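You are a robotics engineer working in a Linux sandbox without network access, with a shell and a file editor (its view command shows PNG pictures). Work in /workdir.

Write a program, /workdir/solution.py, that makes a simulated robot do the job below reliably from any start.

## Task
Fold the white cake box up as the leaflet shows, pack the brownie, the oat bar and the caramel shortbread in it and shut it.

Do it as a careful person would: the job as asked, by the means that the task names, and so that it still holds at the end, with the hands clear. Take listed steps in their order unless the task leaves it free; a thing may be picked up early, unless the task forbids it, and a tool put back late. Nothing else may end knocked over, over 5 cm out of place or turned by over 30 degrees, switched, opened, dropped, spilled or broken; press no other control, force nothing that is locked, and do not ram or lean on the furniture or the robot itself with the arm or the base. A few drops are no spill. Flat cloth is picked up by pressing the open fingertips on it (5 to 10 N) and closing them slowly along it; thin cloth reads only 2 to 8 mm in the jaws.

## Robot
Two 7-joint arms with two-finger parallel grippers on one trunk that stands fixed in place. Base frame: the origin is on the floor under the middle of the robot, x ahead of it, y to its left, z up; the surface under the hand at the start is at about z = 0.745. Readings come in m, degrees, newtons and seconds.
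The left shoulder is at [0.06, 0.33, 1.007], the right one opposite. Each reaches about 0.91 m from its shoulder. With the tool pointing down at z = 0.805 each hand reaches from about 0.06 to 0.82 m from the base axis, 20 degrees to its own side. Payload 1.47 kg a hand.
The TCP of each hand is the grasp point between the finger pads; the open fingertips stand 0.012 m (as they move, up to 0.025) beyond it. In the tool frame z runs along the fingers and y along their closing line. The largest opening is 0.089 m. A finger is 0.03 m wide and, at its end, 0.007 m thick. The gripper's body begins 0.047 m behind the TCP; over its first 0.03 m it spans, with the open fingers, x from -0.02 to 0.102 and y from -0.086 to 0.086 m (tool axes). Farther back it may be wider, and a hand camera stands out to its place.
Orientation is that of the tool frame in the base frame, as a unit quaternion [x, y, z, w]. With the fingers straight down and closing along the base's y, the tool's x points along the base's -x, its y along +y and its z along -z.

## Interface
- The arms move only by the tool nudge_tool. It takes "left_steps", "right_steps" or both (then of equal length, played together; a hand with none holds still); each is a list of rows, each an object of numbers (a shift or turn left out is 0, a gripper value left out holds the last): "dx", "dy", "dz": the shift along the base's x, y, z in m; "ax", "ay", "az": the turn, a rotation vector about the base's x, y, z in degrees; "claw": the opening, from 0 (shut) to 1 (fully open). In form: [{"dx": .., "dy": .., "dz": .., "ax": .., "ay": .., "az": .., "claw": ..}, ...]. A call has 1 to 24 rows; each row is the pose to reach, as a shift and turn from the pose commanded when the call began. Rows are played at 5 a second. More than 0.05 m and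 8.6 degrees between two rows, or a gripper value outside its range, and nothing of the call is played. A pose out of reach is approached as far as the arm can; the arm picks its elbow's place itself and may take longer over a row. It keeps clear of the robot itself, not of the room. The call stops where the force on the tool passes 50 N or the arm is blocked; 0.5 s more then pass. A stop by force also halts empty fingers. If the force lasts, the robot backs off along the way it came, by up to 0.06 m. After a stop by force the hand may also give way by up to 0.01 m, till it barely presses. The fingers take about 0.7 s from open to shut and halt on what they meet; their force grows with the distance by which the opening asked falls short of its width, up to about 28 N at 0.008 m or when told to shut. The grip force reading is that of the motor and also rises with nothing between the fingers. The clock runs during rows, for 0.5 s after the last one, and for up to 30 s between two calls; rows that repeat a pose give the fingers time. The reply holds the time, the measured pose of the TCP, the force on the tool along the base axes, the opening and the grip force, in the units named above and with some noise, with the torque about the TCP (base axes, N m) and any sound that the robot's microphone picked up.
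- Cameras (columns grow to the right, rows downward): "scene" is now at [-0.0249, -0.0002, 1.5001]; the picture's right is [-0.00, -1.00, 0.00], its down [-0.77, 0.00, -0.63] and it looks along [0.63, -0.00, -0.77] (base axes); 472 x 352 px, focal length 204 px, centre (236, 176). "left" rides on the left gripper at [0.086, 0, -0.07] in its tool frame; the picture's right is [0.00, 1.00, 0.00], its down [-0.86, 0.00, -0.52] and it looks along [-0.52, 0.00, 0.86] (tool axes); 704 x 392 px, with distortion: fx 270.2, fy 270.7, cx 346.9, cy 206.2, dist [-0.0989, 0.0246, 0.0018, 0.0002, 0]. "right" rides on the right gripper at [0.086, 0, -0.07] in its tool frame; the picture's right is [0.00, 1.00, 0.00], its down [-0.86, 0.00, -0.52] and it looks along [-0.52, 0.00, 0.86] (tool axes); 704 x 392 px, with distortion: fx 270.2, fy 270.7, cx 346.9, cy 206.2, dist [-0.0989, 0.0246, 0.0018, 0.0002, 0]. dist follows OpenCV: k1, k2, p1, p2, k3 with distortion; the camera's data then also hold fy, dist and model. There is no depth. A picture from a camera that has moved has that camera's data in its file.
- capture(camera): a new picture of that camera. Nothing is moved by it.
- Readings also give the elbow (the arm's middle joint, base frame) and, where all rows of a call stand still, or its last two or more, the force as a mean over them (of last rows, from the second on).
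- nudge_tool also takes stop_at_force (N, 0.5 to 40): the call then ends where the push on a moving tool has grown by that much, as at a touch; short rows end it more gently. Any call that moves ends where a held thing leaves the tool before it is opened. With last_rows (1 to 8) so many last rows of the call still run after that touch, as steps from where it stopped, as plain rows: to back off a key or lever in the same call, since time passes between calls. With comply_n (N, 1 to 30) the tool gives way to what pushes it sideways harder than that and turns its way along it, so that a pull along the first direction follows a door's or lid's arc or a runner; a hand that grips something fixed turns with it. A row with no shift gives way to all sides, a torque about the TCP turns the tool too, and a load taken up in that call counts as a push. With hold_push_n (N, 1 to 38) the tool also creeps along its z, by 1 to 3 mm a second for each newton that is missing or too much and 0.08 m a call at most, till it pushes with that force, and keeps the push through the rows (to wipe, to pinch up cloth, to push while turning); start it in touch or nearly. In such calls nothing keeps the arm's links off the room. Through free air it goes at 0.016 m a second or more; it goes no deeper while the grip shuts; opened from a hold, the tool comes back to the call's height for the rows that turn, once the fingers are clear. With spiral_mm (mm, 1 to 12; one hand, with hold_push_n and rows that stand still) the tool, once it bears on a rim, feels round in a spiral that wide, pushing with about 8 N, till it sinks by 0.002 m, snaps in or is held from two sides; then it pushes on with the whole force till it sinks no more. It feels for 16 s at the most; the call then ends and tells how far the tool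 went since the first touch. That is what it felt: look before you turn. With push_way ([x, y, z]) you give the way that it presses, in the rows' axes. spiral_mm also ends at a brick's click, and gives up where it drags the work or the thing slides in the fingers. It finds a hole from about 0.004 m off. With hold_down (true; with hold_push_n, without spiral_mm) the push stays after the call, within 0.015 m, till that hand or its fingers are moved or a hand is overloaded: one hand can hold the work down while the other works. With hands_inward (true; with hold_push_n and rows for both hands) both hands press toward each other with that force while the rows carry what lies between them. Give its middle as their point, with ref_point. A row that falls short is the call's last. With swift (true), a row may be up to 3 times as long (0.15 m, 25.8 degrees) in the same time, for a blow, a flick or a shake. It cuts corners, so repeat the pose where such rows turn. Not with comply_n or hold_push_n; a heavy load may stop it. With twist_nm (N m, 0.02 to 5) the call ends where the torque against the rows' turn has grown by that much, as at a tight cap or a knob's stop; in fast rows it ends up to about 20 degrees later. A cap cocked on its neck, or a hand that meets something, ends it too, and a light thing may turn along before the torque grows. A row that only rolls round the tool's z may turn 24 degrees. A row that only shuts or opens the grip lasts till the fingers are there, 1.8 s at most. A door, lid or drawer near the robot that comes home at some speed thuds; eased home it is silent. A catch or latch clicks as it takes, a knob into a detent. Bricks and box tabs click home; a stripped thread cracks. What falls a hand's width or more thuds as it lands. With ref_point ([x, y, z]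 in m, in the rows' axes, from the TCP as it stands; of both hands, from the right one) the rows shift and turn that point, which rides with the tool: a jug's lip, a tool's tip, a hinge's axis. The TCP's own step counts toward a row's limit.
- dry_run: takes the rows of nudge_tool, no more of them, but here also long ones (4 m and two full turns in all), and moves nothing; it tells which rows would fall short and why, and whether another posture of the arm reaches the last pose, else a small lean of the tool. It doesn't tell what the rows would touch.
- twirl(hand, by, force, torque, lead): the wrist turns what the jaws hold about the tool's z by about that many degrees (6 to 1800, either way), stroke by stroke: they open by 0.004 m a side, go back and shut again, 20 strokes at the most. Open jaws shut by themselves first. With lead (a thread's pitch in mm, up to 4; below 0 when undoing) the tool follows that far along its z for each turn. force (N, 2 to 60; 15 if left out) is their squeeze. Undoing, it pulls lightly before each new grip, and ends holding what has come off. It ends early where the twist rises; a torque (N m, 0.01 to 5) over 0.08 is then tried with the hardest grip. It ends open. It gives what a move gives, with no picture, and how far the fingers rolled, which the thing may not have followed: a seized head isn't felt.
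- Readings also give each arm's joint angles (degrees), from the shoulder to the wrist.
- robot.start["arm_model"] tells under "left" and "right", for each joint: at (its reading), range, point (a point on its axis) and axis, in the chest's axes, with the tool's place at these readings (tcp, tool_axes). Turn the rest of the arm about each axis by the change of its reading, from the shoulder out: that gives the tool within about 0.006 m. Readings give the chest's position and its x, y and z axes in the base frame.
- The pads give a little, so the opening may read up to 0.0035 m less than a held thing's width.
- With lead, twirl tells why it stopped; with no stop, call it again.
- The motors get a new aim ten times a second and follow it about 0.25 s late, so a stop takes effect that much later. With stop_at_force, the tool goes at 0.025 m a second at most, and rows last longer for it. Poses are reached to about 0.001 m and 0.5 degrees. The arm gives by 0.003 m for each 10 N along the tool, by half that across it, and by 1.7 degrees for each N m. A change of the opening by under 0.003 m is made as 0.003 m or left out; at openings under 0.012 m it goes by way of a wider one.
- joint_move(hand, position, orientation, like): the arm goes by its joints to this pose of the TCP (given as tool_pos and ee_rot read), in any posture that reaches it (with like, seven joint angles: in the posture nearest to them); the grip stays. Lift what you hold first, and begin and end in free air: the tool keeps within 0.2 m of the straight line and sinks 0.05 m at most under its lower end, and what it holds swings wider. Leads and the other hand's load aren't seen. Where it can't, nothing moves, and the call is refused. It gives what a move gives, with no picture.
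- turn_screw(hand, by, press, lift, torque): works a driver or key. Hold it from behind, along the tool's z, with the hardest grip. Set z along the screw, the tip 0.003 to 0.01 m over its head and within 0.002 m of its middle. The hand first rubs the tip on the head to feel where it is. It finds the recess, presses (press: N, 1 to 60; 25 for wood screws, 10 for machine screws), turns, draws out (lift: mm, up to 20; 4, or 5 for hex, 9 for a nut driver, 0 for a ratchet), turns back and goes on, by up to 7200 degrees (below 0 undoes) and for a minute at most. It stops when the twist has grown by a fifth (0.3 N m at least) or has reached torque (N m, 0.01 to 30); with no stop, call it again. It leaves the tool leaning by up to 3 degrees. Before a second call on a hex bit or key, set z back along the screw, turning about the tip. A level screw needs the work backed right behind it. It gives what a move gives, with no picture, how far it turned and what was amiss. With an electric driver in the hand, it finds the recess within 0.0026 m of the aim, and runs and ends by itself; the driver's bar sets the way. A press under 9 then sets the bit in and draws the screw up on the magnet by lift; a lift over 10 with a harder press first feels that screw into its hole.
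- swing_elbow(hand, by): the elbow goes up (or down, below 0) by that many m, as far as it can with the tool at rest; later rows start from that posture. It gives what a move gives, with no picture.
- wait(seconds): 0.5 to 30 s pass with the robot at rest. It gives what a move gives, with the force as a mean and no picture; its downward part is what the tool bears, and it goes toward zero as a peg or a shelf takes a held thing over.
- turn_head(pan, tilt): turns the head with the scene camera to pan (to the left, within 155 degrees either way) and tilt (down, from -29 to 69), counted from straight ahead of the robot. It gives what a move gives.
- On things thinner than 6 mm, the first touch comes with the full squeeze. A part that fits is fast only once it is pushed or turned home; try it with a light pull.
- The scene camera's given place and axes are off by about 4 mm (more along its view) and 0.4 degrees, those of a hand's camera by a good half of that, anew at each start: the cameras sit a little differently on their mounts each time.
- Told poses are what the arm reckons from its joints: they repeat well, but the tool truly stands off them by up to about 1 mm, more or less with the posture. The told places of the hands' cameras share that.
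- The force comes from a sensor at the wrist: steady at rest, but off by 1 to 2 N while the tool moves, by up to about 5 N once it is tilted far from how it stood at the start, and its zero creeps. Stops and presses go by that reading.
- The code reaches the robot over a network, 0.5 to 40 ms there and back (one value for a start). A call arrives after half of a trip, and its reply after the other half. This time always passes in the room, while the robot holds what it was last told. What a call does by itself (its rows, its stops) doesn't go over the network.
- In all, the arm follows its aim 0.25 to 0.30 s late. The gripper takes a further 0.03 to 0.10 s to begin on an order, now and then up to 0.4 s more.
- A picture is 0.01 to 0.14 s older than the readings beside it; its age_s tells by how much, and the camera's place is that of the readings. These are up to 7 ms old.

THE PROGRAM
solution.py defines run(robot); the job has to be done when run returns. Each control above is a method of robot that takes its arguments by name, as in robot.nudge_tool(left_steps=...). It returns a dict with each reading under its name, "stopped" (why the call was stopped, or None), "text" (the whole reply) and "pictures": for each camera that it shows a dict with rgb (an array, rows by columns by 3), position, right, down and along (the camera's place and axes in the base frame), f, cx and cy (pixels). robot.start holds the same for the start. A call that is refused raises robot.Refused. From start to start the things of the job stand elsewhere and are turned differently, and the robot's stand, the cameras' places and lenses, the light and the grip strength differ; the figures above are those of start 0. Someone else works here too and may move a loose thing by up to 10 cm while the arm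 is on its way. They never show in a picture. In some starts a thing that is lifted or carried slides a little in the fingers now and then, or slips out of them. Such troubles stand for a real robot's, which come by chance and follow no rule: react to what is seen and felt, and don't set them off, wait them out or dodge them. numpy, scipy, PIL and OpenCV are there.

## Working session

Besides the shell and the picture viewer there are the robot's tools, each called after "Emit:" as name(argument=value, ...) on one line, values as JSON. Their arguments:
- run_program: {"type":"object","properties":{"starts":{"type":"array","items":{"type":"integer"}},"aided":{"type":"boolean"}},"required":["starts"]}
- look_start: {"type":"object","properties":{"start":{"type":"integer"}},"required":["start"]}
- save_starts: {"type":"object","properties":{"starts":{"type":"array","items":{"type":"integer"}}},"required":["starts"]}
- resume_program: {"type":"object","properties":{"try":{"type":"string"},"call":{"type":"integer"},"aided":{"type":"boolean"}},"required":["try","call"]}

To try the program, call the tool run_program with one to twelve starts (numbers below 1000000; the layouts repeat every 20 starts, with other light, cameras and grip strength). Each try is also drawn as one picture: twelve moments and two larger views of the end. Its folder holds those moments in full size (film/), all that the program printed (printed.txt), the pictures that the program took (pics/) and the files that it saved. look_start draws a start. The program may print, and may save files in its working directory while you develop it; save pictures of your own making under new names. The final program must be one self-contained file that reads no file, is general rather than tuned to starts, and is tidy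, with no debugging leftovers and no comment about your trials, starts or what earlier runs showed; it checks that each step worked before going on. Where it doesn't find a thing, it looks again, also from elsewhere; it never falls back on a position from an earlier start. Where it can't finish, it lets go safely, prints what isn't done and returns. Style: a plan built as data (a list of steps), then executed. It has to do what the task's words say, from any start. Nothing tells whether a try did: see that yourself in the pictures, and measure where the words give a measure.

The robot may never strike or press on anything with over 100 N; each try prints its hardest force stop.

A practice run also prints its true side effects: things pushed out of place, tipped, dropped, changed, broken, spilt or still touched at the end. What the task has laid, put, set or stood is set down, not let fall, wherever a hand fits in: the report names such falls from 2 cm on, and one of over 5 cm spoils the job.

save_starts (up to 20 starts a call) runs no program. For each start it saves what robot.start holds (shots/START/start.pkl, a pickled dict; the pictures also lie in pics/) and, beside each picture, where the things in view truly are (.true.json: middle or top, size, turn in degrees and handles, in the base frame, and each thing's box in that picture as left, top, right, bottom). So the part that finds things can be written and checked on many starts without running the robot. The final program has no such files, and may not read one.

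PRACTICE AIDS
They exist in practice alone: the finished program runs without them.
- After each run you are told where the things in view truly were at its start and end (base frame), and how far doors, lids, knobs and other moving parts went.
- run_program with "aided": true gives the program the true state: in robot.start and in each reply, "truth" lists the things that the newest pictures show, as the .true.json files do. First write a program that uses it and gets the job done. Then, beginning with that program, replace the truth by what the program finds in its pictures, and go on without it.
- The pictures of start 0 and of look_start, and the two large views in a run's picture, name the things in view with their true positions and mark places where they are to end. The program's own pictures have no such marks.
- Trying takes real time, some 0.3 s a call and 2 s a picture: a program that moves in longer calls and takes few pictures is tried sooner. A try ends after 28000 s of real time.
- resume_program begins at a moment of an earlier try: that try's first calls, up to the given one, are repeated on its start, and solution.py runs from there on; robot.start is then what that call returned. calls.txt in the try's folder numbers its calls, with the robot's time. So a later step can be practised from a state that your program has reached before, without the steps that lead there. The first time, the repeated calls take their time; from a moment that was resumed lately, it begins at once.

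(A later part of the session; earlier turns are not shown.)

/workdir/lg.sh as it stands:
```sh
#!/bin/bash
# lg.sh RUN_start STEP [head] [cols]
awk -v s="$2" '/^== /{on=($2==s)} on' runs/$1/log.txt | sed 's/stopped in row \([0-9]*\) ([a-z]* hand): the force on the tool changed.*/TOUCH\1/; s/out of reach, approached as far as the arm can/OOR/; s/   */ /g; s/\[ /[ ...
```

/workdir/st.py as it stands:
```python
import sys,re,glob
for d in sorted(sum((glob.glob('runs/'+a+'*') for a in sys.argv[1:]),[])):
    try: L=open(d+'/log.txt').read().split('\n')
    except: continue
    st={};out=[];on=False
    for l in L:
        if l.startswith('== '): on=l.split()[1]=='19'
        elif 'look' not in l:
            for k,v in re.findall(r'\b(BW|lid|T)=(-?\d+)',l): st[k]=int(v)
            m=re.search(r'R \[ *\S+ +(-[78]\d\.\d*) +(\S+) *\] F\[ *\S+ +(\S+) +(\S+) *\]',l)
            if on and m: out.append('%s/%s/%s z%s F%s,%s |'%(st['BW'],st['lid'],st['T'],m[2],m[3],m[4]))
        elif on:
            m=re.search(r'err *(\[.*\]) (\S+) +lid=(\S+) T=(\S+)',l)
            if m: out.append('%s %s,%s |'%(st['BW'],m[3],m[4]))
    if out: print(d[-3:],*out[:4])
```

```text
truly, parts that move: white cake box back wall turns from 90 (shut) to 0 (open) degrees: -0 at the start, -0.4 to 90.5 on the way, 90 at the end; white cake box left back ear turns from 90 (shut) to 0 (open) degrees: 0 at the start, -78.8 to 155.7 on the way, 90 at the end; white cake box left side turns from 90 (shut) to 0 (open) degrees: -0 at the start, -0 to 161.3 on the way, 89.2 at the end; white cake box right back ear turns from 90 (shut) to 0 (open) degrees: 0 at the start, -77 to 90 on the way, 89.6 at the end; white cake box lid turns from 90 (shut) to 0 (open) degrees: 0 at the start, -0.4 to 90 on the way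, 90 at the end; white cake box left lid wing turns from 90 (shut) to 0 (open) degrees: 0 at the start, -0.4 to 172 on the way, 90 at the end; white cake box right side turns from 90 (shut) to 0 (open) degrees: 0 at the start, 0 to 160.8 on the way, 89.2 at the end; white cake box front wall turns from 90 (shut) to 0 (open) degrees: -0 at the start, -0.1 to 90.6 on the way, 89.6 at the end
END None

start 315: the program ran to its end; ended at 753 s after 473 calls; force stops 0; side effects: none; picture: runs/088_start315/film.png
truly, at the start (base frame, m): white cake box middle [0.495, 0.09, 0.746], turned -15.0 degrees; brownie middle [0.773, -0.32, 0.765], turned 43.0 degrees; white cake box inside top [0.496, 0.092, 0.748], turned -15.0 degrees; oat bar middle [0.716, -0.251, 0.764], turned 36.0 degrees; caramel shortbread middle [0.659, -0.181, 0.764], turned 41.0 degrees; white cake box left side middle [0.387, 0.12, 0.746], turned to 0.0 degrees (shut 90.0, open 0.0); white cake box left front ear middle [0.356, 0.006, 0.746], turned to -0.0 degrees (shut 90.0, open 0.0); white cake box front wall middle [0.464, -0.023, 0.746], turned to -0.0 degrees (shut 90.0, open 0.0); white cake box wall top middle [0.456, -0.051, 0.746], turned to -0.0 degrees (shut 90.0, open 0.0); white cake box inner wall middle [0.449, -0.078, 0.746], turned to 0.0 degrees (shut 90.0, open 0.0); white cake box left back ear middle [0.418, 0.232, 0.746], turned to 0.0 degrees (shut 90.0, open 0.0); white cake box back wall middle [0.526, 0.203, 0.746], turned to -0.0 degrees (shut 90.0, open 0.0); white cake box right side middle [0.603, 0.06, 0.746], turned to 0.0 degrees (shut 90.0, open 0.0); white cake box right front ear middle [0.572, -0.053, 0.746], turned to -0.0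 degrees (shut 90.0, open 0.0); serving slate middle [0.716, -0.251, 0.749], turned 39.0 degrees; white cake box right back ear middle [0.634, 0.173, 0.746], turned to 0.0 degrees (shut 90.0, open 0.0)
truly, at the end (base frame, m): white cake box middle [0.498, 0.147, 0.746], turned 1.0 degrees; white cake box wall top middle [0.5, 0.059, 0.798], turned to 77.7 degrees (shut 90.0, open 0.0); white cake box back wall middle [0.495, 0.239, 0.772], turned to 90.0 degrees (shut 90.0, open 0.0); white cake box lid flap middle [0.5, 0.066, 0.776], turned to 89.9 degrees (shut 90.0, open 0.0); white cake box front wall middle [0.5, 0.056, 0.772], turned to 89.6 degrees (shut 90.0, open 0.0); white cake box inner wall middle [0.5, 0.063, 0.774], turned to 101.4 degrees (shut 90.0, open 0.0); white cake box right back ear middle [0.554, 0.237, 0.772], turned to 89.6 degrees (shut 90.0, open 0.0); white cake box right front ear middle [0.557, 0.06, 0.772], turned to 89.6 degrees (shut 90.0, open 0.0); white cake box lid middle [0.497, 0.152, 0.797], turned to 90.3 degrees (shut 90.0, open 0.0); white cake box left lid wing middle [0.416, 0.147, 0.777], turned to 92.5 degrees (shut 90.0, open 0.0); white cake box right lid wing middle [0.579, 0.151, 0.777], turned to 91.6 degrees (shut 90.0, open 0.0); white cake box left side middle [0.411, 0.145, 0.772], turned to 89.2 degrees (shut 90.0, open 0.0); white cake box right side middle [0.584, 0.15, 0.772], turned to 89.2 degrees (shut 90.0, open 0.0); cake box leaflet middle [0.831, 0.207, 0.878], turned -88.0 degrees; serving slate middle [0.716, -0.251, 0.749], turned 39.0 degrees
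truly, parts that move: white cake box left side turns from 90 (shut) to 0 (open) degrees: 0 at the start, 0 to 161.3 on the way, 89.2 at the end; white cake box left front ear turns from 90 (shut) to 0 (open) degrees: -0 at the start, -78.8 to 157.9 on the way, 89.6 at the end; white cake box front wall turns from 90 (shut) to 0 (open) degrees: -0 at the start, -0.1 to 90.6 on the way, 89.6 at the end; white cake box wall top turns from 90 (shut) to 0 (open) degrees: -0 at the start, -0 to 79.8 on the way, 77.7 at the end; white cake box inner wall turns from 90 (shut) to 0 (open) degrees: 0 at the start, 0 to 125.1 on the way, 101.4 at the end; white cake box left back ear turns from 90 (shut) to 0 (open) degrees: 0 at the start, -78.8 to 155.9 on the way, 89.6 at the end; white cake box back wall turns from 90 (shut) to 0 (open) degrees: -0 at the start, -0.6 to 90.5 on the way, 90 at the end; white cake box right side turns from 90 (shut) to 0 (open) degrees: 0 at the start, 0 to 160.8 on the way, 89.2 at the end
pack the oat bar: the oat bar has slipped out of the fingers
END None

start 316: the program ran to its end; ended at 761 s after 455 calls; force stops 0; side effects: none; picture: runs/088_start316/film.png
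truly, at the start (base frame, m): white cake box middle [0.509, 0.02, 0.746], turned 9.0 degrees; brownie middle [0.789, -0.193, 0.765], turned 158.0 degrees; white cake box inside top [0.509, 0.022, 0.748], turned 9.0 degrees; oat bar middle [0.749, -0.273, 0.764], turned 151.0 degrees; caramel shortbread middle [0.709, -0.354, 0.764], turned 156.0 degrees; white cake box back wall middle [0.49, 0.136, 0.746], turned to -0.0 degrees (shut 90.0, open 0.0); white cake box left back ear middle [0.379, 0.117, 0.746], turned to 0.0 degrees (shut 90.0, open 0.0); white cake box left front ear middle [0.418, -0.114, 0.746], turned to -0.0 degrees (shut 90.0, open 0.0); white cake box left side middle [0.398, 0.002, 0.746], turned to -0.0 degrees (shut 90.0, open 0.0); white cake box lid middle [0.471, 0.247, 0.746], turned to 0.0 degrees (shut 90.0, open 0.0); white cake box inner wall middle [0.537, -0.152, 0.746], turned to -0.0 degrees (shut 90.0, open 0.0); white cake box left lid wing middle [0.37, 0.233, 0.746], turned to 0.0 degrees (shut 90.0, open 0.0); white cake box wall top middle [0.533, -0.124, 0.746], turned to -0.0 degrees (shut 90.0, open 0.0); white cake box right back ear middle [0.6, 0.154, 0.746], turned to 0.0 degrees (shut 90.0, open 0.0); white cake box front wall middle [0.528, -0.095, 0.746], turned to -0.0 degrees (shut 90.0, open 0.0); white cake box right side middle [0.62, 0.039, 0.746], turned to 0.0 degrees (shut 90.0, open 0.0)
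truly, at the end (base frame, m): white cake box middle [0.484, 0.141, 0.746], turned -3.0 degrees; white cake box wall top middle [0.48, 0.053, 0.798], turned to 79.0 degrees (shut 90.0, open 0.0); white cake box back wall middle [0.489, 0.233, 0.772], turned to 89.1 degrees (shut 90.0, open 0.0); white cake box lid flap middle [0.48, 0.06, 0.778], turned to 89.6 degrees (shut 90.0, open 0.0); white cake box front wall middle [0.48, 0.05, 0.772], turned to 89.5 degrees (shut 90.0, open 0.0); white cake box inner wall middle [0.48, 0.057, 0.774], turned to 100.0 degrees (shut 90.0, open 0.0); white cake box right back ear middle [0.547, 0.227, 0.772], turned to 89.5 degrees (shut 90.0, open 0.0); white cake box right front ear middle [0.537, 0.05, 0.772], turned to 89.6 degrees (shut 90.0, open 0.0); white cake box lid middle [0.484, 0.147, 0.798], turned to 90.4 degrees (shut 90.0, open 0.0); white cake box left lid wing middle [0.403, 0.148, 0.778], turned to 90.8 degrees (shut 90.0, open 0.0); white cake box right lid wing middle [0.566, 0.139, 0.778], turned to 90.8 degrees (shut 90.0, open 0.0); white cake box left side middle [0.397, 0.146, 0.772], turned to 89.2 degrees (shut 90.0, open 0.0); white cake box right side middle [0.571, 0.137, 0.772], turned to 89.2 degrees (shut 90.0, open 0.0); cake box leaflet middle [0.866, 0.181, 0.878], turned -98.0 degrees; serving slate middle [0.749, -0.273, 0.749], turned 154.0 degrees
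truly, parts that move: white cake box back wall turns from 90 (shut) to 0 (open) degrees: -0 at the start, -0.7 to 90.5 on the way, 89.1 at the end; white cake box left back ear turns from 90 (shut) to 0 (open) degrees: 0 at the start, -76.7 to 155.8 on the way, 89.5 at the end; white cake box left front ear turns from 90 (shut) to 0 (open) degrees: -0 at the start, -76.8 to 156.8 on the way, 89.8 at the end; white cake box left side turns from 90 (shut) to 0 (open) degrees: -0 at the start, -0.9 to 160.8 on the way, 89.2 at the end; white cake box lid turns from 90 (shut) to 0 (open) degrees: 0 at the start, -0.4 to 90.4 on the way, 90.4 at the end; white cake box inner wall turns from 90 (shut) to 0 (open) degrees: -0 at the start, -0 to 125.2 on the way, 100 at the end; white cake box left lid wing turns from 90 (shut) to 0 (open) degrees: 0 at the start, -0.3 to 172 on the way, 90.8 at the end; white cake box wall top turns from 90 (shut) to 0 (open) degrees: -0 at the start, -0 to 81.2 on the way, 79 at the end
END None

start 317: the program ran to its end; ended at 770 s after 496 calls; force stops 0; side effects: none; picture: runs/088_start317/film.png
truly, at the start (base frame, m): white cake box middle [0.475, 0.294, 0.746], turned -2.0 degrees; brownie middle [0.709, -0.081, 0.765], turned 134.0 degrees; white cake box inside top [0.475, 0.295, 0.748], turned -2.0 degrees; oat bar middle [0.64, -0.139, 0.764], turned 127.0 degrees; caramel shortbread middle [0.571, -0.196, 0.764], turned 132.0 degrees; white cake box front wall middle [0.471, 0.176, 0.746], turned to -0.0 degrees (shut 90.0, open 0.0); white cake box wall top middle [0.47, 0.148, 0.746], turned to -0.0 degrees (shut 90.0, open 0.0); white cake box left side middle [0.362, 0.297, 0.746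], turned to 0.0 degrees (shut 90.0, open 0.0); white cake box left front ear middle [0.359, 0.18, 0.746], turned to -0.0 degrees (shut 90.0, open 0.0); white cake box inner wall middle [0.469, 0.119, 0.746], turned to 0.0 degrees (shut 90.0, open 0.0); white cake box right side middle [0.587, 0.29, 0.746], turned to 0.0 degrees (shut 90.0, open 0.0); white cake box right front ear middle [0.583, 0.173, 0.746], turned to -0.0 degrees (shut 90.0, open 0.0); white cake box back wall middle [0.478, 0.411, 0.746], turned to -0.0 degrees (shut 90.0, open 0.0); serving slate middle [0.64, -0.139, 0.749], turned 130.0 degrees; white cake box left back ear middle [0.366, 0.414, 0.746], turned to 0.0 degrees (shut 90.0, open 0.0); white cake box right back ear middle [0.59, 0.407, 0.746], turned to 0.0 degrees (shut 90.0, open 0.0)
truly, at the end (base frame, m): white cake box middle [0.471, 0.153, 0.746], turned 3.0 degrees; white cake box wall top middle [0.477, 0.065, 0.798], turned to 77.6 degrees (shut 90.0, open 0.0); white cake box lid flap middle [0.476, 0.072, 0.777], turned to 90.8 degrees (shut 90.0, open 0.0); white cake box back wall middle [0.466, 0.245, 0.772], turned to 90.3 degrees (shut 90.0, open 0.0); white cake box front wall middle [0.477, 0.062, 0.772], turned to 89.6 degrees (shut 90.0, open 0.0); white cake box inner wall middle [0.476, 0.069, 0.774], turned to 101.4 degrees (shut 90.0, open 0.0); white cake box right back ear middle [0.524, 0.245, 0.772], turned to 89.8 degrees (shut 90.0, open 0.0); white cake box right front ear middle [0.534, 0.069, 0.772], turned to 89.6 degrees (shut 90.0, open 0.0); white cake box lid middle [0.471, 0.158, 0.798], turned to 89.4 degrees (shut 90.0, open 0.0); white cake box left lid wing middle [0.39, 0.15, 0.778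], turned to 90.7 degrees (shut 90.0, open 0.0); white cake box right lid wing middle [0.553, 0.159, 0.778], turned to 90.6 degrees (shut 90.0, open 0.0); white cake box right side middle [0.558, 0.159, 0.772], turned to 89.2 degrees (shut 90.0, open 0.0); white cake box left side middle [0.385, 0.148, 0.772], turned to 89.2 degrees (shut 90.0, open 0.0); serving slate middle [0.64, -0.139, 0.749], turned 130.0 degrees; cake box leaflet middle [0.778, 0.295, 0.878], turned -97.0 degrees
truly, parts that move: white cake box front wall turns from 90 (shut) to 0 (open) degrees: -0 at the start, -0.1 to 90.6 on the way, 89.6 at the end; white cake box wall top turns from 90 (shut) to 0 (open) degrees: -0 at the start, -0.2 to 79.8 on the way, 77.6 at the end; white cake box left side turns from 90 (shut) to 0 (open) degrees: 0 at the start, 0 to 160.8 on the way, 89.2 at the end; white cake box left front ear turns from 90 (shut) to 0 (open) degrees: -0 at the start, -76.9 to 157.1 on the way, 89.6 at the end; white cake box inner wall turns from 90 (shut) to 0 (open) degrees: 0 at the start, 0 to 126 on the way, 101.4 at the end; white cake box right side turns from 90 (shut) to 0 (open) degrees: 0 at the start, 0 to 160.7 on the way, 89.2 at the end; white cake box right front ear turns from 90 (shut) to 0 (open) degrees: -0 at the start, -76.9 to 90.8 on the way, 89.6 at the end; white cake box back wall turns from 90 (shut) to 0 (open) degrees: -0 at the start, -0.4 to 90.5 on the way, 90.3 at the end
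END None

start 318: the program ran to its end; ended at 755 s after 472 calls; force stops 0; side effects: none; picture: runs/088_start318/film.png
truly, at the start (base frame, m): white cake box middle [0.53, 0.135, 0.746], turned 11.0 degrees; brownie middle [0.585, -0.178, 0.765], turned -158.0 degrees; white cake box inside top [0.529, 0.137, 0.748], turned 11.0 degrees; oat bar middle [0.613, -0.264, 0.764], turned -165.0 degrees; caramel shortbread middle [0.641, -0.349, 0.764], turned -160.0 degrees; white cake box left side middle [0.419, 0.114, 0.746], turned to 0.0 degrees (shut 90.0, open 0.0); serving slate middle [0.613, -0.264, 0.749], turned -162.0 degrees; white cake box left back ear middle [0.398, 0.229, 0.746], turned to 0.0 degrees (shut 90.0, open 0.0); white cake box back wall middle [0.508, 0.25, 0.746], turned to -0.0 degrees (shut 90.0, open 0.0); white cake box left front ear middle [0.441, -0.001, 0.746], turned to -0.0 degrees (shut 90.0, open 0.0); white cake box front wall middle [0.551, 0.02, 0.746], turned to -0.0 degrees (shut 90.0, open 0.0); white cake box wall top middle [0.557, -0.008, 0.746], turned to -0.0 degrees (shut 90.0, open 0.0); white cake box right side middle [0.64, 0.156, 0.746], turned to 0.0 degrees (shut 90.0, open 0.0); white cake box left lid wing middle [0.386, 0.345, 0.746], turned to 0.0 degrees (shut 90.0, open 0.0); white cake box right back ear middle [0.618, 0.271, 0.746], turned to 0.0 degrees (shut 90.0, open 0.0); white cake box inner wall middle [0.562, -0.036, 0.746], turned to 0.0 degrees (shut 90.0, open 0.0)
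truly, at the end (base frame, m): white cake box middle [0.48, 0.145, 0.746], turned 2.0 degrees; white cake box wall top middle [0.484, 0.056, 0.798], turned to 78.5 degrees (shut 90.0, open 0.0); white cake box back wall middle [0.477, 0.236, 0.772], turned to 89.9 degrees (shut 90.0, open 0.0); white cake box lid flap middle [0.483, 0.063, 0.776], turned to 90.0 degrees (shut 90.0, open 0.0); white cake box front wall middle [0.484, 0.053, 0.772], turned to 89.6 degrees (shut 90.0, open 0.0); white cake box inner wall middle [0.483, 0.06, 0.774], turned to 100.6 degrees (shut 90.0, open 0.0); white cake box right front ear middle [0.541, 0.059, 0.772], turned to 89.6 degrees (shut 90.0, open 0.0); white cake box right back ear middle [0.535, 0.235, 0.772], turned to 89.6 degrees (shut 90.0, open 0.0); white cake box lid middle [0.48, 0.15, 0.797], turned to 90.1 degrees (shut 90.0, open 0.0); white cake box left lid wing middle [0.398, 0.143, 0.777], turned to 90.1 degrees (shut 90.0, open 0.0); white cake box right lid wing middle [0.562, 0.149, 0.777], turned to 90.9 degrees (shut 90.0, open 0.0); white cake box left side middle [0.393, 0.141, 0.772], turned to 89.2 degrees (shut 90.0, open 0.0); white cake box right side middle [0.567, 0.148, 0.772], turned to 89.2 degrees (shut 90.0, open 0.0); serving slate middle [0.613, -0.264, 0.749], turned -162.0 degrees; cake box leaflet middle [0.833, 0.1, 0.878], turned -91.0 degrees
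truly, parts that move: white cake box left side turns from 90 (shut) to 0 (open) degrees: 0 at the start, 0 to 161.3 on the way, 89.2 at the end; white cake box left back ear turns from 90 (shut) to 0 (open) degrees: 0 at the start, -78.8 to 155.5 on the way, 90 at the end; white cake box back wall turns from 90 (shut) to 0 (open) degrees: -0 at the start, -0.8 to 90.5 on the way, 89.9 at the end; white cake box left front ear turns from 90 (shut) to 0 (open) degrees: -0 at the start, -78.9 to 157.3 on the way, 89.6 at the end; white cake box front wall turns from 90 (shut) to 0 (open) degrees: -0 at the start, -0 to 90.6 on the way, 89.6 at the end; white cake box wall top turns from 90 (shut) to 0 (open) degrees: -0 at the start, -0 to 80.6 on the way, 78.5 at the end; white cake box right side turns from 90 (shut) to 0 (open) degrees: 0 at the start, 0 to 160.6 on the way, 89.2 at the end; white cake box left lid wing turns from 90 (shut) to 0 (open) degrees: 0 at the start, -0.4 to 172 on the way, 90.1 at the end
END None

start 319: the program ran to its end; ended at 757 s after 483 calls; force stops 0; side effects: none; picture: runs/088_start319/film.png
truly, at the start (base frame, m): white cake box middle [0.458, 0.224, 0.746], turned 4.0 degrees; brownie middle [0.45, -0.25, 0.765], turned 9.0 degrees; white cake box inside top [0.458, 0.225, 0.748], turned 4.0 degrees; oat bar middle [0.442, -0.16, 0.764], turned 2.0 degrees; caramel shortbread middle [0.435, -0.07, 0.764], turned 7.0 degrees; serving slate middle [0.442, -0.16, 0.749], turned 5.0 degrees; white cake box front wall middle [0.467, 0.107, 0.746], turned to -0.0 degrees (shut 90.0, open 0.0); white cake box left side middle [0.347, 0.215, 0.746], turned to 0.0 degrees (shut 90.0, open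 0.0); white cake box left front ear middle [0.356, 0.098, 0.746], turned to -0.0 degrees (shut 90.0, open 0.0); white cake box wall top middle [0.47, 0.078, 0.746], turned to -0.0 degrees (shut 90.0, open 0.0); white cake box inner wall middle [0.472, 0.049, 0.746], turned to 0.0 degrees (shut 90.0, open 0.0); white cake box right side middle [0.57, 0.232, 0.746], turned to 0.0 degrees (shut 90.0, open 0.0); white cake box back wall middle [0.449, 0.34, 0.746], turned to -0.0 degrees (shut 90.0, open 0.0); white cake box right front ear middle [0.579, 0.115, 0.746], turned to -0.0 degrees (shut 90.0, open 0.0); white cake box left back ear middle [0.338, 0.331, 0.746], turned to 0.0 degrees (shut 90.0, open 0.0); white cake box right back ear middle [0.561, 0.348, 0.746], turned to 0.0 degrees (shut 90.0, open 0.0)
truly, at the end (base frame, m): white cake box middle [0.456, 0.153, 0.746], turned 3.0 degrees; white cake box wall top middle [0.461, 0.064, 0.798], turned to 78.2 degrees (shut 90.0, open 0.0); white cake box lid flap middle [0.46, 0.071, 0.776], turned to 90.1 degrees (shut 90.0, open 0.0); white cake box front wall middle [0.461, 0.061, 0.772], turned to 89.6 degrees (shut 90.0, open 0.0); white cake box back wall middle [0.452, 0.244, 0.772], turned to 90.0 degrees (shut 90.0, open 0.0); white cake box inner wall middle [0.46, 0.068, 0.774], turned to 100.9 degrees (shut 90.0, open 0.0); white cake box right front ear middle [0.518, 0.067, 0.772], turned to 89.6 degrees (shut 90.0, open 0.0); white cake box right back ear middle [0.51, 0.244, 0.772], turned to 89.6 degrees (shut 90.0, open 0.0); white cake box lid middle [0.456, 0.157, 0.797], turned to 90.1 degrees (shut 90.0, open 0.0); white cake box left lid wing middle [0.374, 0.15, 0.777], turned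 to 90.1 degrees (shut 90.0, open 0.0); white cake box right lid wing middle [0.538, 0.158, 0.777], turned to 90.6 degrees (shut 90.0, open 0.0); white cake box left side middle [0.37, 0.148, 0.772], turned to 89.2 degrees (shut 90.0, open 0.0); white cake box right side middle [0.543, 0.157, 0.772], turned to 89.2 degrees (shut 90.0, open 0.0); serving slate middle [0.442, -0.16, 0.749], turned 5.0 degrees; cake box leaflet middle [0.758, 0.328, 0.878], turned -81.0 degrees
truly, parts that move: white cake box front wall turns from 90 (shut) to 0 (open) degrees: -0 at the start, -0 to 90.6 on the way, 89.6 at the end; white cake box left side turns from 90 (shut) to 0 (open) degrees: 0 at the start, 0 to 161.1 on the way, 89.2 at the end; white cake box left front ear turns from 90 (shut) to 0 (open) degrees: -0 at the start, -78.1 to 156.2 on the way, 89.6 at the end; white cake box wall top turns from 90 (shut) to 0 (open) degrees: -0 at the start, -0 to 80.3 on the way, 78.2 at the end; white cake box inner wall turns from 90 (shut) to 0 (open) degrees: 0 at the start, 0 to 126.1 on the way, 100.9 at the end; white cake box right side turns from 90 (shut) to 0 (open) degrees: 0 at the start, 0 to 160.9 on the way, 89.2 at the end; white cake box back wall turns from 90 (shut) to 0 (open) degrees: -0 at the start, -1 to 90.5 on the way, 90 at the end; white cake box right front ear turns from 90 (shut) to 0 (open) degrees: -0 at the start, -77.6 to 156.9 on the way, 89.6 at the end
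END None

start 329: the program ran to its end; ended at 781 s after 482 calls; force stops 0; side effects: none; picture: runs/088_start329/film.png
truly, at the start (base frame, m): white cake box middle [0.45, 0.085, 0.746], turned 1.0 degrees; brownie middle [0.52, -0.225, 0.765], turned -96.0 degrees; white cake box inside top [0.45, 0.087, 0.748], turned 1.0 degrees; oat bar middle [0.609, -0.241, 0.764], turned -103.0 degrees; caramel shortbread middle [0.697, -0.258, 0.764], turned -98.0 degrees; white cake box back wall middle [0.448, 0.202, 0.746], turned to -0.0 degrees (shut 90.0, open 0.0); white cake box left side middle [0.338, 0.083, 0.746], turned to -0.0 degrees (shut 90.0, open 0.0); white cake box right side middle [0.563, 0.087, 0.746], turned to 0.0 degrees (shut 90.0, open 0.0); serving slate middle [0.609, -0.241, 0.749], turned -100.0 degrees; white cake box front wall middle [0.453, -0.032, 0.746], turned to -0.0 degrees (shut 90.0, open 0.0); white cake box left back ear middle [0.336, 0.2, 0.746], turned to 0.0 degrees (shut 90.0, open 0.0); white cake box right back ear middle [0.56, 0.204, 0.746], turned to 0.0 degrees (shut 90.0, open 0.0); white cake box wall top middle [0.453, -0.061, 0.746], turned to -0.0 degrees (shut 90.0, open 0.0); white cake box left front ear middle [0.341, -0.035, 0.746], turned to -0.0 degrees (shut 90.0, open 0.0); white cake box right front ear middle [0.565, -0.03, 0.746], turned to -0.0 degrees (shut 90.0, open 0.0); white cake box inner wall middle [0.454, -0.09, 0.746], turned to 0.0 degrees (shut 90.0, open 0.0)
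truly, at the end (base frame, m): white cake box middle [0.496, 0.149, 0.746], turned 0.0 degrees; white cake box wall top middle [0.496, 0.061, 0.798], turned to 78.1 degrees (shut 90.0, open 0.0); white cake box lid flap middle [0.496, 0.068, 0.776], turned to 89.9 degrees (shut 90.0, open 0.0); white cake box front wall middle [0.496, 0.057, 0.772], turned to 89.6 degrees (shut 90.0, open 0.0); white cake box inner wall middle [0.496, 0.065, 0.774], turned to 100.9 degrees (shut 90.0, open 0.0); white cake box back wall middle [0.496, 0.241, 0.772], turned to 90.0 degrees (shut 90.0, open 0.0); white cake box right front ear middle [0.554, 0.061, 0.772], turned to 89.6 degrees (shut 90.0, open 0.0); white cake box right back ear middle [0.555, 0.238, 0.772], turned to 89.6 degrees (shut 90.0, open 0.0); white cake box lid middle [0.496, 0.154, 0.797], turned to 90.3 degrees (shut 90.0, open 0.0); white cake box left lid wing middle [0.415, 0.151, 0.777], turned to 90.8 degrees (shut 90.0, open 0.0); white cake box right lid wing middle [0.578, 0.151, 0.777], turned to 90.3 degrees (shut 90.0, open 0.0); white cake box right side middle [0.583, 0.149, 0.772], turned to 89.2 degrees (shut 90.0, open 0.0); white cake box left side middle [0.409, 0.149, 0.772], turned to 89.2 degrees (shut 90.0, open 0.0); serving slate middle [0.609, -0.241, 0.749], turned -100.0 degrees; cake box leaflet middle [0.843, 0.228, 0.878], turned -88.0 degrees
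truly, parts that move: white cake box back wall turns from 90 (shut) to 0 (open) degrees: -0 at the start, -0.7 to 90.5 on the way, 90 at the end; white cake box left side turns from 90 (shut) to 0 (open) degrees: -0 at the start, -0 to 161.2 on the way, 89.2 at the end; white cake box right side turns from 90 (shut) to 0 (open) degrees: 0 at the start, 0 to 160.9 on the way, 89.2 at the end; white cake box front wall turns from 90 (shut) to 0 (open) degrees: -0 at the start, -0.1 to 90.6 on the way, 89.6 at the end; white cake box left back ear turns from 90 (shut) to 0 (open) degrees: 0 at the start, -78.2 to 155.5 on the way, 89.6 at the end; white cake box right back ear turns from 90 (shut) to 0 (open) degrees: 0 at the start, -77.3 to 90.1 on the way, 89.6 at the end; white cake box wall top turns from 90 (shut) to 0 (open) degrees: -0 at the start, -0 to 80.2 on the way, 78.1 at the end; white cake box left front ear turns from 90 (shut) to 0 (open) degrees: -0 at the start, -78.3 to 155.4 on the way, 89.6 at the end
pack the caramel shortbread: the caramel shortbread is not felt between the fingers
END None

start 326: the program ran to its end; ended at 799 s after 498 calls; force stops 0; side effects: none; picture: runs/088_start326/film.png
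truly, at the start (base frame, m): white cake box middle [0.463, 0.082, 0.746], turned 8.0 degrees; brownie middle [0.655, -0.241, 0.765], turned -70.0 degrees; white cake box inside top [0.463, 0.084, 0.748], turned 8.0 degrees; oat bar middle [0.742, -0.217, 0.764], turned -77.0 degrees; caramel shortbread middle [0.828, -0.193, 0.764], turned -72.0 degrees; white cake box back wall middle [0.447, 0.198, 0.746], turned to -0.0 degrees (shut 90.0, open 0.0); white cake box left side middle [0.352, 0.067, 0.746], turned to 0.0 degrees (shut 90.0, open 0.0); white cake box right side middle [0.574, 0.098, 0.746], turned to 0.0 degrees (shut 90.0, open 0.0); white cake box front wall middle [0.479, -0.034, 0.746], turned to -0.0 degrees (shut 90.0, open 0.0); white cake box left back ear middle [0.336, 0.182, 0.746], turned to 0.0 degrees (shut 90.0, open 0.0); white cake box right back ear middle [0.558, 0.213, 0.746], turned to 0.0 degrees (shut 90.0, open 0.0); white cake box wall top middle [0.483, -0.063, 0.746], turned to -0.0 degrees (shut 90.0, open 0.0); white cake box left front ear middle [0.368, -0.05, 0.746], turned to -0.0 degrees (shut 90.0, open 0.0); white cake box right front ear middle [0.59, -0.019, 0.746], turned to -0.0 degrees (shut 90.0, open 0.0); white cake box inner wall middle [0.487, -0.091, 0.746], turned to 0.0 degrees (shut 90.0, open 0.0); white cake box lid middle [0.431, 0.309, 0.746], turned to 0.0 degrees (shut 90.0, open 0.0)
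truly, at the end (base frame, m): white cake box middle [0.469, 0.146, 0.746], turned 0.0 degrees; white cake box wall top middle [0.47, 0.057, 0.798], turned to 79.3 degrees (shut 90.0, open 0.0); white cake box lid flap middle [0.47, 0.064, 0.776], turned to 89.9 degrees (shut 90.0, open 0.0); white cake box front wall middle [0.47, 0.054, 0.772], turned to 89.5 degrees (shut 90.0, open 0.0); white cake box inner wall middle [0.47, 0.061, 0.774], turned to 99.7 degrees (shut 90.0, open 0.0); white cake box back wall middle [0.469, 0.237, 0.772], turned to 90.0 degrees (shut 90.0, open 0.0); white cake box right front ear middle [0.527, 0.058, 0.772], turned to 89.6 degrees (shut 90.0, open 0.0); white cake box right back ear middle [0.527, 0.235, 0.772], turned to 89.6 degrees (shut 90.0, open 0.0); white cake box lid middle [0.469, 0.151, 0.797], turned to 90.3 degrees (shut 90.0, open 0.0); white cake box left lid wing middle [0.388, 0.147, 0.777], turned to 90.7 degrees (shut 90.0, open 0.0); white cake box right lid wing middle [0.551, 0.148, 0.777], turned to 90.7 degrees (shut 90.0, open 0.0); white cake box left side middle [0.382, 0.145, 0.772], turned to 89.2 degrees (shut 90.0, open 0.0); white cake box right side middle [0.556, 0.146, 0.772], turned to 89.2 degrees (shut 90.0, open 0.0); cake box leaflet middle [0.763, 0.206, 0.878], turned -88.0 degrees; serving slate middle [0.742, -0.217, 0.749], turned -74.0 degrees
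truly, parts that move: white cake box back wall turns from 90 (shut) to 0 (open) degrees: -0 at the start, -0.9 to 90.5 on the way, 90 at the end; white cake box left side turns from 90 (shut) to 0 (open) degrees: 0 at the start, 0 to 161.3 on the way, 89.2 at the end; white cake box right side turns from 90 (shut) to 0 (open) degrees: 0 at the start, 0 to 160.7 on the way, 89.2 at the end; white cake box front wall turns from 90 (shut) to 0 (open) degrees: -0 at the start, -0.1 to 90.6 on the way, 89.5 at the end; white cake box left back ear turns from 90 (shut) to 0 (open) degrees: 0 at the start, -78.6 to 156.2 on the way, 89.6 at the end; white cake box right back ear turns from 90 (shut) to 0 (open) degrees: 0 at the start, -76.7 to 90.1 on the way, 89.6 at the end; white cake box wall top turns from 90 (shut) to 0 (open) degrees: -0 at the start, -0 to 81.4 on the way, 79.3 at the end; white cake box left front ear turns from 90 (shut) to 0 (open) degrees: -0 at the start, -78.7 to 156.4 on the way, 89.6 at the end
END None

start 330: the program ran to its end; ended at 784 s after 477 calls; force stops 1, the hardest at 50 N; side effects: none; picture: runs/088_start330/film.png
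truly, at the start (base frame, m): white cake box middle [0.496, -0.081, 0.746], turned 4.0 degrees; brownie middle [0.832, -0.34, 0.765], turned 86.0 degrees; white cake box inside top [0.495, -0.079, 0.748], turned 4.0 degrees; oat bar middle [0.743, -0.327, 0.764], turned 79.0 degrees; caramel shortbread middle [0.653, -0.314, 0.764], turned 84.0 degrees; white cake box back wall middle [0.488, 0.036, 0.746], turned to -0.0 degrees (shut 90.0, open 0.0); white cake box left back ear middle [0.376, 0.028, 0.746], turned to 0.0 degrees (shut 90.0, open 0.0); white cake box left side middle [0.384, -0.089, 0.746], turned to 0.0 degrees (shut 90.0, open 0.0); white cake box right back ear middle [0.599, 0.043, 0.746], turned to 0.0 degrees (shut 90.0, open 0.0); white cake box left front ear middle [0.392, -0.206, 0.746], turned to -0.0 degrees (shut 90.0, open 0.0); white cake box lid middle [0.48, 0.148, 0.746], turned to 0.0 degrees (shut 90.0, open 0.0); white cake box right side middle [0.608, -0.073, 0.746], turned to 0.0 degrees (shut 90.0, open 0.0); white cake box left lid wing middle [0.378, 0.144, 0.746], turned to 0.0 degrees (shut 90.0, open 0.0); white cake box inner wall middle [0.508, -0.255, 0.746], turned to 0.0 degrees (shut 90.0, open 0.0); white cake box wall top middle [0.506, -0.227, 0.746], turned to -0.0 degrees (shut 90.0, open 0.0); white cake box front wall middle [0.504, -0.198, 0.746], turned to -0.0 degrees (shut 90.0, open 0.0)
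truly, at the end (base frame, m): white cake box middle [0.491, 0.146, 0.746], turned 1.0 degrees; white cake box wall top middle [0.492, 0.058, 0.798], turned to 78.4 degrees (shut 90.0, open 0.0); white cake box lid flap middle [0.492, 0.065, 0.776], turned to 89.9 degrees (shut 90.0, open 0.0); white cake box front wall middle [0.492, 0.054, 0.772], turned to 89.6 degrees (shut 90.0, open 0.0); white cake box back wall middle [0.489, 0.238, 0.772], turned to 90.0 degrees (shut 90.0, open 0.0); white cake box inner wall middle [0.492, 0.061, 0.774], turned to 100.6 degrees (shut 90.0, open 0.0); white cake box right front ear middle [0.549, 0.058, 0.772], turned to 89.6 degrees (shut 90.0, open 0.0); white cake box right back ear middle [0.548, 0.235, 0.772], turned to 89.6 degrees (shut 90.0, open 0.0); white cake box lid middle [0.49, 0.151, 0.797], turned to 90.2 degrees (shut 90.0, open 0.0); white cake box left lid wing middle [0.409, 0.147, 0.777], turned to 90.3 degrees (shut 90.0, open 0.0); white cake box right lid wing middle [0.572, 0.149, 0.777], turned to 90.2 degrees (shut 90.0, open 0.0); white cake box left side middle [0.404, 0.145, 0.772], turned to 89.2 degrees (shut 90.0, open 0.0); white cake box right side middle [0.577, 0.147, 0.772], turned to 89.2 degrees (shut 90.0, open 0.0); cake box leaflet middle [0.827, 0.136, 0.878], turned -84.0 degrees
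truly, parts that move: white cake box back wall turns from 90 (shut) to 0 (open) degrees: -0 at the start, -0.9 to 90.5 on the way, 90 at the end; white cake box left back ear turns from 90 (shut) to 0 (open) degrees: 0 at the start, -78.5 to 156.3 on the way, 89.6 at the end; white cake box left side turns from 90 (shut) to 0 (open) degrees: 0 at the start, 0 to 161.2 on the way, 89.2 at the end; white cake box right back ear turns from 90 (shut) to 0 (open) degrees: 0 at the start, -78.1 to 90 on the way, 89.6 at the end; white cake box left front ear turns from 90 (shut) to 0 (open) degrees: -0 at the start, -78.6 to 157.4 on the way, 89.6 at the end; white cake box lid turns from 90 (shut) to 0 (open) degrees: 0 at the start, -0.4 to 90.2 on the way, 90.2 at the end; white cake box right side turns from 90 (shut) to 0 (open) degrees: 0 at the start, 0 to 160.9 on the way, 89.2 at the end; white cake box left lid wing turns from 90 (shut) to 0 (open) degrees: 0 at the start, -0.3 to 172 on the way, 90.3 at the end
slide the blank to the work place: stopped in row 21 (left hand): the force on the tool passed its limit at 50 N (the readings are from after the stop); the commanded pose is now the measured one
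END None

start 327: the program ran to its end; ended at 754 s after 480 calls; force stops 0; side effects: none; picture: runs/088_start327/film.png
truly, at the start (base frame, m): white cake box middle [0.448, 0.197, 0.746], turned -15.0 degrees; brownie middle [0.566, -0.061, 0.765], turned -164.0 degrees; white cake box inside top [0.448, 0.198, 0.748], turned -15.0 degrees; oat bar middle [0.585, -0.149, 0.764], turned -171.0 degrees; caramel shortbread middle [0.604, -0.237, 0.764], turned -166.0 degrees; white cake box front wall middle [0.417, 0.084, 0.746], turned to -0.0 degrees (shut 90.0, open 0.0); white cake box left front ear middle [0.309, 0.113, 0.746], turned to -0.0 degrees (shut 90.0, open 0.0); white cake box wall top middle [0.409, 0.056, 0.746], turned to -0.0 degrees (shut 90.0, open 0.0); serving slate middle [0.585, -0.149, 0.749], turned -168.0 degrees; white cake box inner wall middle [0.402, 0.028, 0.746], turned to 0.0 degrees (shut 90.0, open 0.0); white cake box left side middle [0.34, 0.226, 0.746], turned to 0.0 degrees (shut 90.0, open 0.0); white cake box right front ear middle [0.525, 0.054, 0.746], turned to -0.0 degrees (shut 90.0, open 0.0); white cake box right side middle [0.556, 0.167, 0.746], turned to 0.0 degrees (shut 90.0, open 0.0); white cake box back wall middle [0.479, 0.31, 0.746], turned to -0.0 degrees (shut 90.0, open 0.0); white cake box left back ear middle [0.371, 0.339, 0.746], turned to 0.0 degrees (shut 90.0, open 0.0); white cake box right back ear middle [0.587, 0.279, 0.746], turned to 0.0 degrees (shut 90.0, open 0.0)
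truly, at the end (base frame, m): white cake box middle [0.465, 0.152, 0.746], turned 1.0 degrees; white cake box wall top middle [0.467, 0.064, 0.798], turned to 77.6 degrees (shut 90.0, open 0.0); white cake box lid flap middle [0.467, 0.071, 0.776], turned to 90.1 degrees (shut 90.0, open 0.0); white cake box front wall middle [0.467, 0.06, 0.772], turned to 89.6 degrees (shut 90.0, open 0.0); white cake box back wall middle [0.463, 0.244, 0.772], turned to 90.0 degrees (shut 90.0, open 0.0); white cake box inner wall middle [0.467, 0.067, 0.774], turned to 101.4 degrees (shut 90.0, open 0.0); white cake box right front ear middle [0.525, 0.065, 0.772], turned to 89.6 degrees (shut 90.0, open 0.0); white cake box right back ear middle [0.522, 0.242, 0.772], turned to 89.6 degrees (shut 90.0, open 0.0); white cake box lid middle [0.465, 0.157, 0.797], turned to 90.1 degrees (shut 90.0, open 0.0); white cake box left lid wing middle [0.383, 0.152, 0.777], turned to 90.6 degrees (shut 90.0, open 0.0); white cake box right lid wing middle [0.547, 0.156, 0.777], turned to 90.2 degrees (shut 90.0, open 0.0); white cake box left side middle [0.378, 0.15, 0.772], turned to 89.2 degrees (shut 90.0, open 0.0); white cake box right side middle [0.552, 0.154, 0.772], turned to 89.2 degrees (shut 90.0, open 0.0); serving slate middle [0.585, -0.149, 0.749], turned -168.0 degrees; cake box leaflet middle [0.77, 0.255, 0.878], turned -100.0 degrees
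truly, parts that move: white cake box front wall turns from 90 (shut) to 0 (open) degrees: -0 at the start, -0.1 to 90.6 on the way, 89.6 at the end; white cake box left front ear turns from 90 (shut) to 0 (open) degrees: -0 at the start, -78.9 to 157.9 on the way, 89.6 at the end; white cake box wall top turns from 90 (shut) to 0 (open) degrees: -0 at the start, -0 to 80 on the way, 77.6 at the end; white cake box inner wall turns from 90 (shut) to 0 (open) degrees: 0 at the start, 0 to 126.1 on the way, 101.4 at the end; white cake box left side turns from 90 (shut) to 0 (open) degrees: 0 at the start, 0 to 161.4 on the way, 89.2 at the end; white cake box right front ear turns from 90 (shut) to 0 (open) degrees: -0 at the start, -76.8 to 90.7 on the way, 89.6 at the end; white cake box right side turns from 90 (shut) to 0 (open) degrees: 0 at the start, 0 to 160.8 on the way, 89.2 at the end; white cake box back wall turns from 90 (shut) to 0 (open) degrees: -0 at the start, -0.8 to 90.5 on the way, 90 at the end
END None
```

```bash
cd /workdir; python3 st.py 088 | cut -c1-110; ./lg.sh 088_start330 1 30 230; ./lg.sh 078_start209 1 12 230
```

```text
312 86/71/102 z88.3 F-3.5,1.1 | 90/76/105 z62.1 F-2.7,0.5 | 90/81/100 z59.3 F-4.9,0.3 | 90/86/94 z62.9 F-0.1,0
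313 86/74/100 z82.6 F-5.2,3.2 | 90/76/106 z62.3 F-5.4,1.8 | 90/81/100 z60. F-6.4,2.4 | 90/87/93 z62.9 F-2.,2.3
314 87/72/101 z83.2 F-4.1,0.7 | 90/75/108 z62.3 F-4.2,-0.5 | 90/80/105 z60. F-4.5,-3.1 | 90/84/95 z63.3 F-2.1,
315 88/70/102 z87.7 F-3.9,1.5 | 90/75/104 z62.7 F-2.9,0.4 | 90/81/96 z60.2 F-5.1,-1.9 | 90/86/94 z63.3 F-0.3,0
316 88/68/104 z89.5 F-3.6,1.7 | 90/75/104 z62.5 F-3.3,0.1 | 90/81/96 z60. F-4.5,-1.8 | 90/86/93 z63.1 F-0.2,0.
317 85/72/105 z87. F-2.4,0.9 | 90/75/114 z62.6 F-1.7,-0.8 | 90/80/114 z59.7 F-2.5,-3.7 | 90/82/95 z61.5 F-2.4,
318 87/71/100 z84.1 F-3.,1.3 | 90/75/106 z63. F-2.7,-0.3 | 90/81/102 z59.9 F-4.7,0.6 | 90/86/94 z63.8 F0.4,0.7
319 88/70/99 z83.7 F-2.1,0.7 | 90/74/109 z62.2 F-1.7,-0.6 | 90/80/108 z59.4 F-3.,-3.4 | 90/83/95 z62.8 F-1.1,-
326 89/67/105 z89.5 F-3.3,0.9 | 90/74/105 z63.7 F-2.6,-0.6 | 90/81/99 z60.5 F-4.7,-3.1 | 90/85/94 z63.4 F-0.2,
327 88/70/103 z84.8 F-5.,0.1 | 90/75/109 z62.2 F-4.5,-1.7 | 90/80/107 z60. F-5.5,-0.8 | 90/83/95 z63. F-3.,-1.
329 88/69/104 z86.8 F-4.5,1.3 | 90/75/104 z62.3 F-4.4,-0.5 | 90/81/100 z60. F-5.4,0.4 | 90/86/93 z62.4 F-1.4,0
330 87/70/104 z87.8 F-3.2,0.4 | 90/75/104 z63.2 F-2.2,-0.6 | 90/80/100 z60.8 F-3.8,-2.9 | 90/84/94 z63.8 F0.3,
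== 1 slide the blank to the work place (after call 13)
 14 24s L [0.1 116.8 70.5] F[-0. -0.1 0.4] j16/30 R [0.2 -117. 69.8] F[0. 0.2 0.5] j15/-3 |[-1 1 1] t0
 look [496.1 -81.6 3.9] err [0.4 -0.6 -0.1] 0.99 0.3s
 18 26s L [-0.2 116.7 11.5] F[-0.2 0.2 -0.2] j17/30 R [-0.3 -117.4 12.3] F[0. 0.2 0.1] j15/-7 |[0 1 1] t0
 19 27s L [0.3 116.6 3.2] F[-2. 1.9 5.8] j18/30 R [0.2 -116.9 3.2] F[-2.7 -0.4 5.9] j14/-8 |[0 1 1] t0
 20 33s L [5.7 191.2 3.3] F[0.4 -2.3 6.4] j8/17 R [-3.1 -41.1 3.4] F[-0.3 -2.9 5.6] j22/5 |[5 59 1] t0
 21 38s L [14.3 340.6 3.4] F[-0.8 -0. 3.4] w0.0/0 j-9/-8 R [-8.6 107.8 3.4] F[0.2 1.3 1.5] j37/28 |[16 178 1] t0 stopped in row 21 (left hand): the force on the tool passed its limit at 50 N (the readings are from after the stop);
!!!! slide the blank to the work place: stopped in row 21 (left hand): the force on the tool passed its limit at 50 N (the readings are from after the stop); the commanded pose is now the measured one
 22 40s L [16.9 355.5 122.2] F[-0.2 -0.1 -0.3] w0.0/0 j-10/-8 |[17 178 1] t0
 23 43s R [-9. 91.6 122.8] F[-0.1 0.3 -0.1] j36/30 |[17 178 1] t0
 look FAILED [496.1 -81.6 3.9] err [-4.5 -179. 2.9] 0.10 1.2s
 27 46s L [-24.5 363.2 241.7] F[-0.2 0.1 0.1] w0.0/0 j-11/-7 |[17 178 1] t0
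 28 48s L [7.2 482.2 250.8] F[-0.1 0. 0.1] w0.0/0 j-12/80 |[17 178 1] t0
 29 50s R [-43.9 67.5 239. ] F[-0.1 0.1 -0.6] j35/33 |[17 178 1] t0
 30 52s R [-41. -215.9 250.8] F[0.2 0.4 0.1] j9/95 |[17 178 1] t0
 look [501.3 96.7 0.9] err [0.7 -0.7 -0.1] 1.00 1.1s
 34 56s L [0.1 116.1 70.1] F[-0.4 0. 0. ] w0.0/0 j3/1 R [0.3 -116.2 70. ] F[0.7 -0.5 0.2] j22/25
 look [501. 96.7 0.9] err [0.4 -0.6 -0.1] 0.98 0.3s
 38 58s L [0.6 117. 12.5] F[0.5 0.1 0.2] w0.0/0 j3/-1 R [0.3 -116.9 12.3] F[0.2 -0. 0.4] j23/24
 39 59s L [0.1 117.1 3.3] F[-3.6 1.3 7.9] w0.0/0 j3/-1 R [0.3 -117. 3. ] F[-1.9 -1.4 5.5] j23/24
 40 65s L [-13.5 182.4 2.8] F[0.9 -2.7 7.5] w0.4/3 j-4/-13 R [-20.9 -50.5 3.3] F[0.6 -2.6 5.2] j31/34 |[-12 49 1] t0
 41 66s L [-15.1 188.8 2.9] F[0.4 -4.1 9.3] w0.0/6 j-5/-14 R [-22.3 -43.9 3.1] F[0.8 -2.2 5.5] j32/35 |[-13 54 2] t0
 42 68s L [-16. 189.2 72.2] F[0. 0.2 0.2] w0.0/0 j-4/-10 |[-13 55 2] t0
 43 70s R [-23. -43.8 74.1] F[-0.1 0.1 -0.1] j31/36 |[-14 56 1] t0
 44 70s L [0.5 117.2 69.7] F[-0.1 -0. -0.1] w0.0/0 j-3/-8 R [0.6 -116.9 69.6] F[0. -0.1 0. ] j29/33 |[1 0 1] t0
 look [486.8 151.5 0. ] err [0.7 -0.6 -0. ] 0.98 0.3s
== 1 slide the blank to the work place (after call 13)
 14 20s L [-0. 116.6 70.3] F[-0.2 -0.1 -0.5] j13/3 R [-0.7 -116.8 69.7] F[-0.1 0.1 -0.3] w0.0/18 j25/24 |[0 3 1] t0
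 look [449.4 82.7 1.1] err [-1. -1.9 0.1] 0.96 0.2s
 18 21s L [0.4 117.3 12.8] F[0.1 -0.1 -0.1] j13/-1 R [0.4 -116.6 12.5] F[0. 0.5 -0.5] w0.0/18 j25/23 |[1 2 1] t0
 19 23s L [0. 117.4 2.6] F[-4.3 1.5 10.8] j13/-2 R [0.3 -117. 2.7] F[-3.6 -2.6 9.4] w0.0/18 j25/22 |[2 2 1] t0
 20 27s L [27. 153.6 3.5] F[0.3 -0.3 0.3] j8/-10 R [24.6 -77.7 3.6] F[-0.5 0.8 1.6] w0.0/0 j29/28 |[24 34 1] t0 stopped in row 21 (right hand): the force on the tool passed its limit at 50 N (the readings are from after the stop);
!!!! slide the blank to the work place: stopped in row 21 (right hand): the force on the tool passed its limit at 50 N (the readings are from after the stop); the commanded pose is now the measured one
 21 30s L [27.8 170.7 121.6] F[0.1 0.2 -0.2] j7/-4 |[25 34 1] t0
 22 33s R [24.5 -94.2 121.9] F[-0.3 0.1 -0.2] w0.0/0 j27/28 |[25 34 2] t0
 look [472.8 114.1 0.2] err [-0.8 -2.5 -0.1] 0.98 0.4s
 26 35s L [-0.1 117.3 70.7] F[0.1 -0. -0.1] j9/-3 R [0.6 -116.4 70.5] F[0.5 0.1 0.1] w0.0/0 j28/28 |[1 3 2] t0
 look [472.6 114.2 0.2] err [-1.1 -2.3 -0.1] 0.97 0.2s
```

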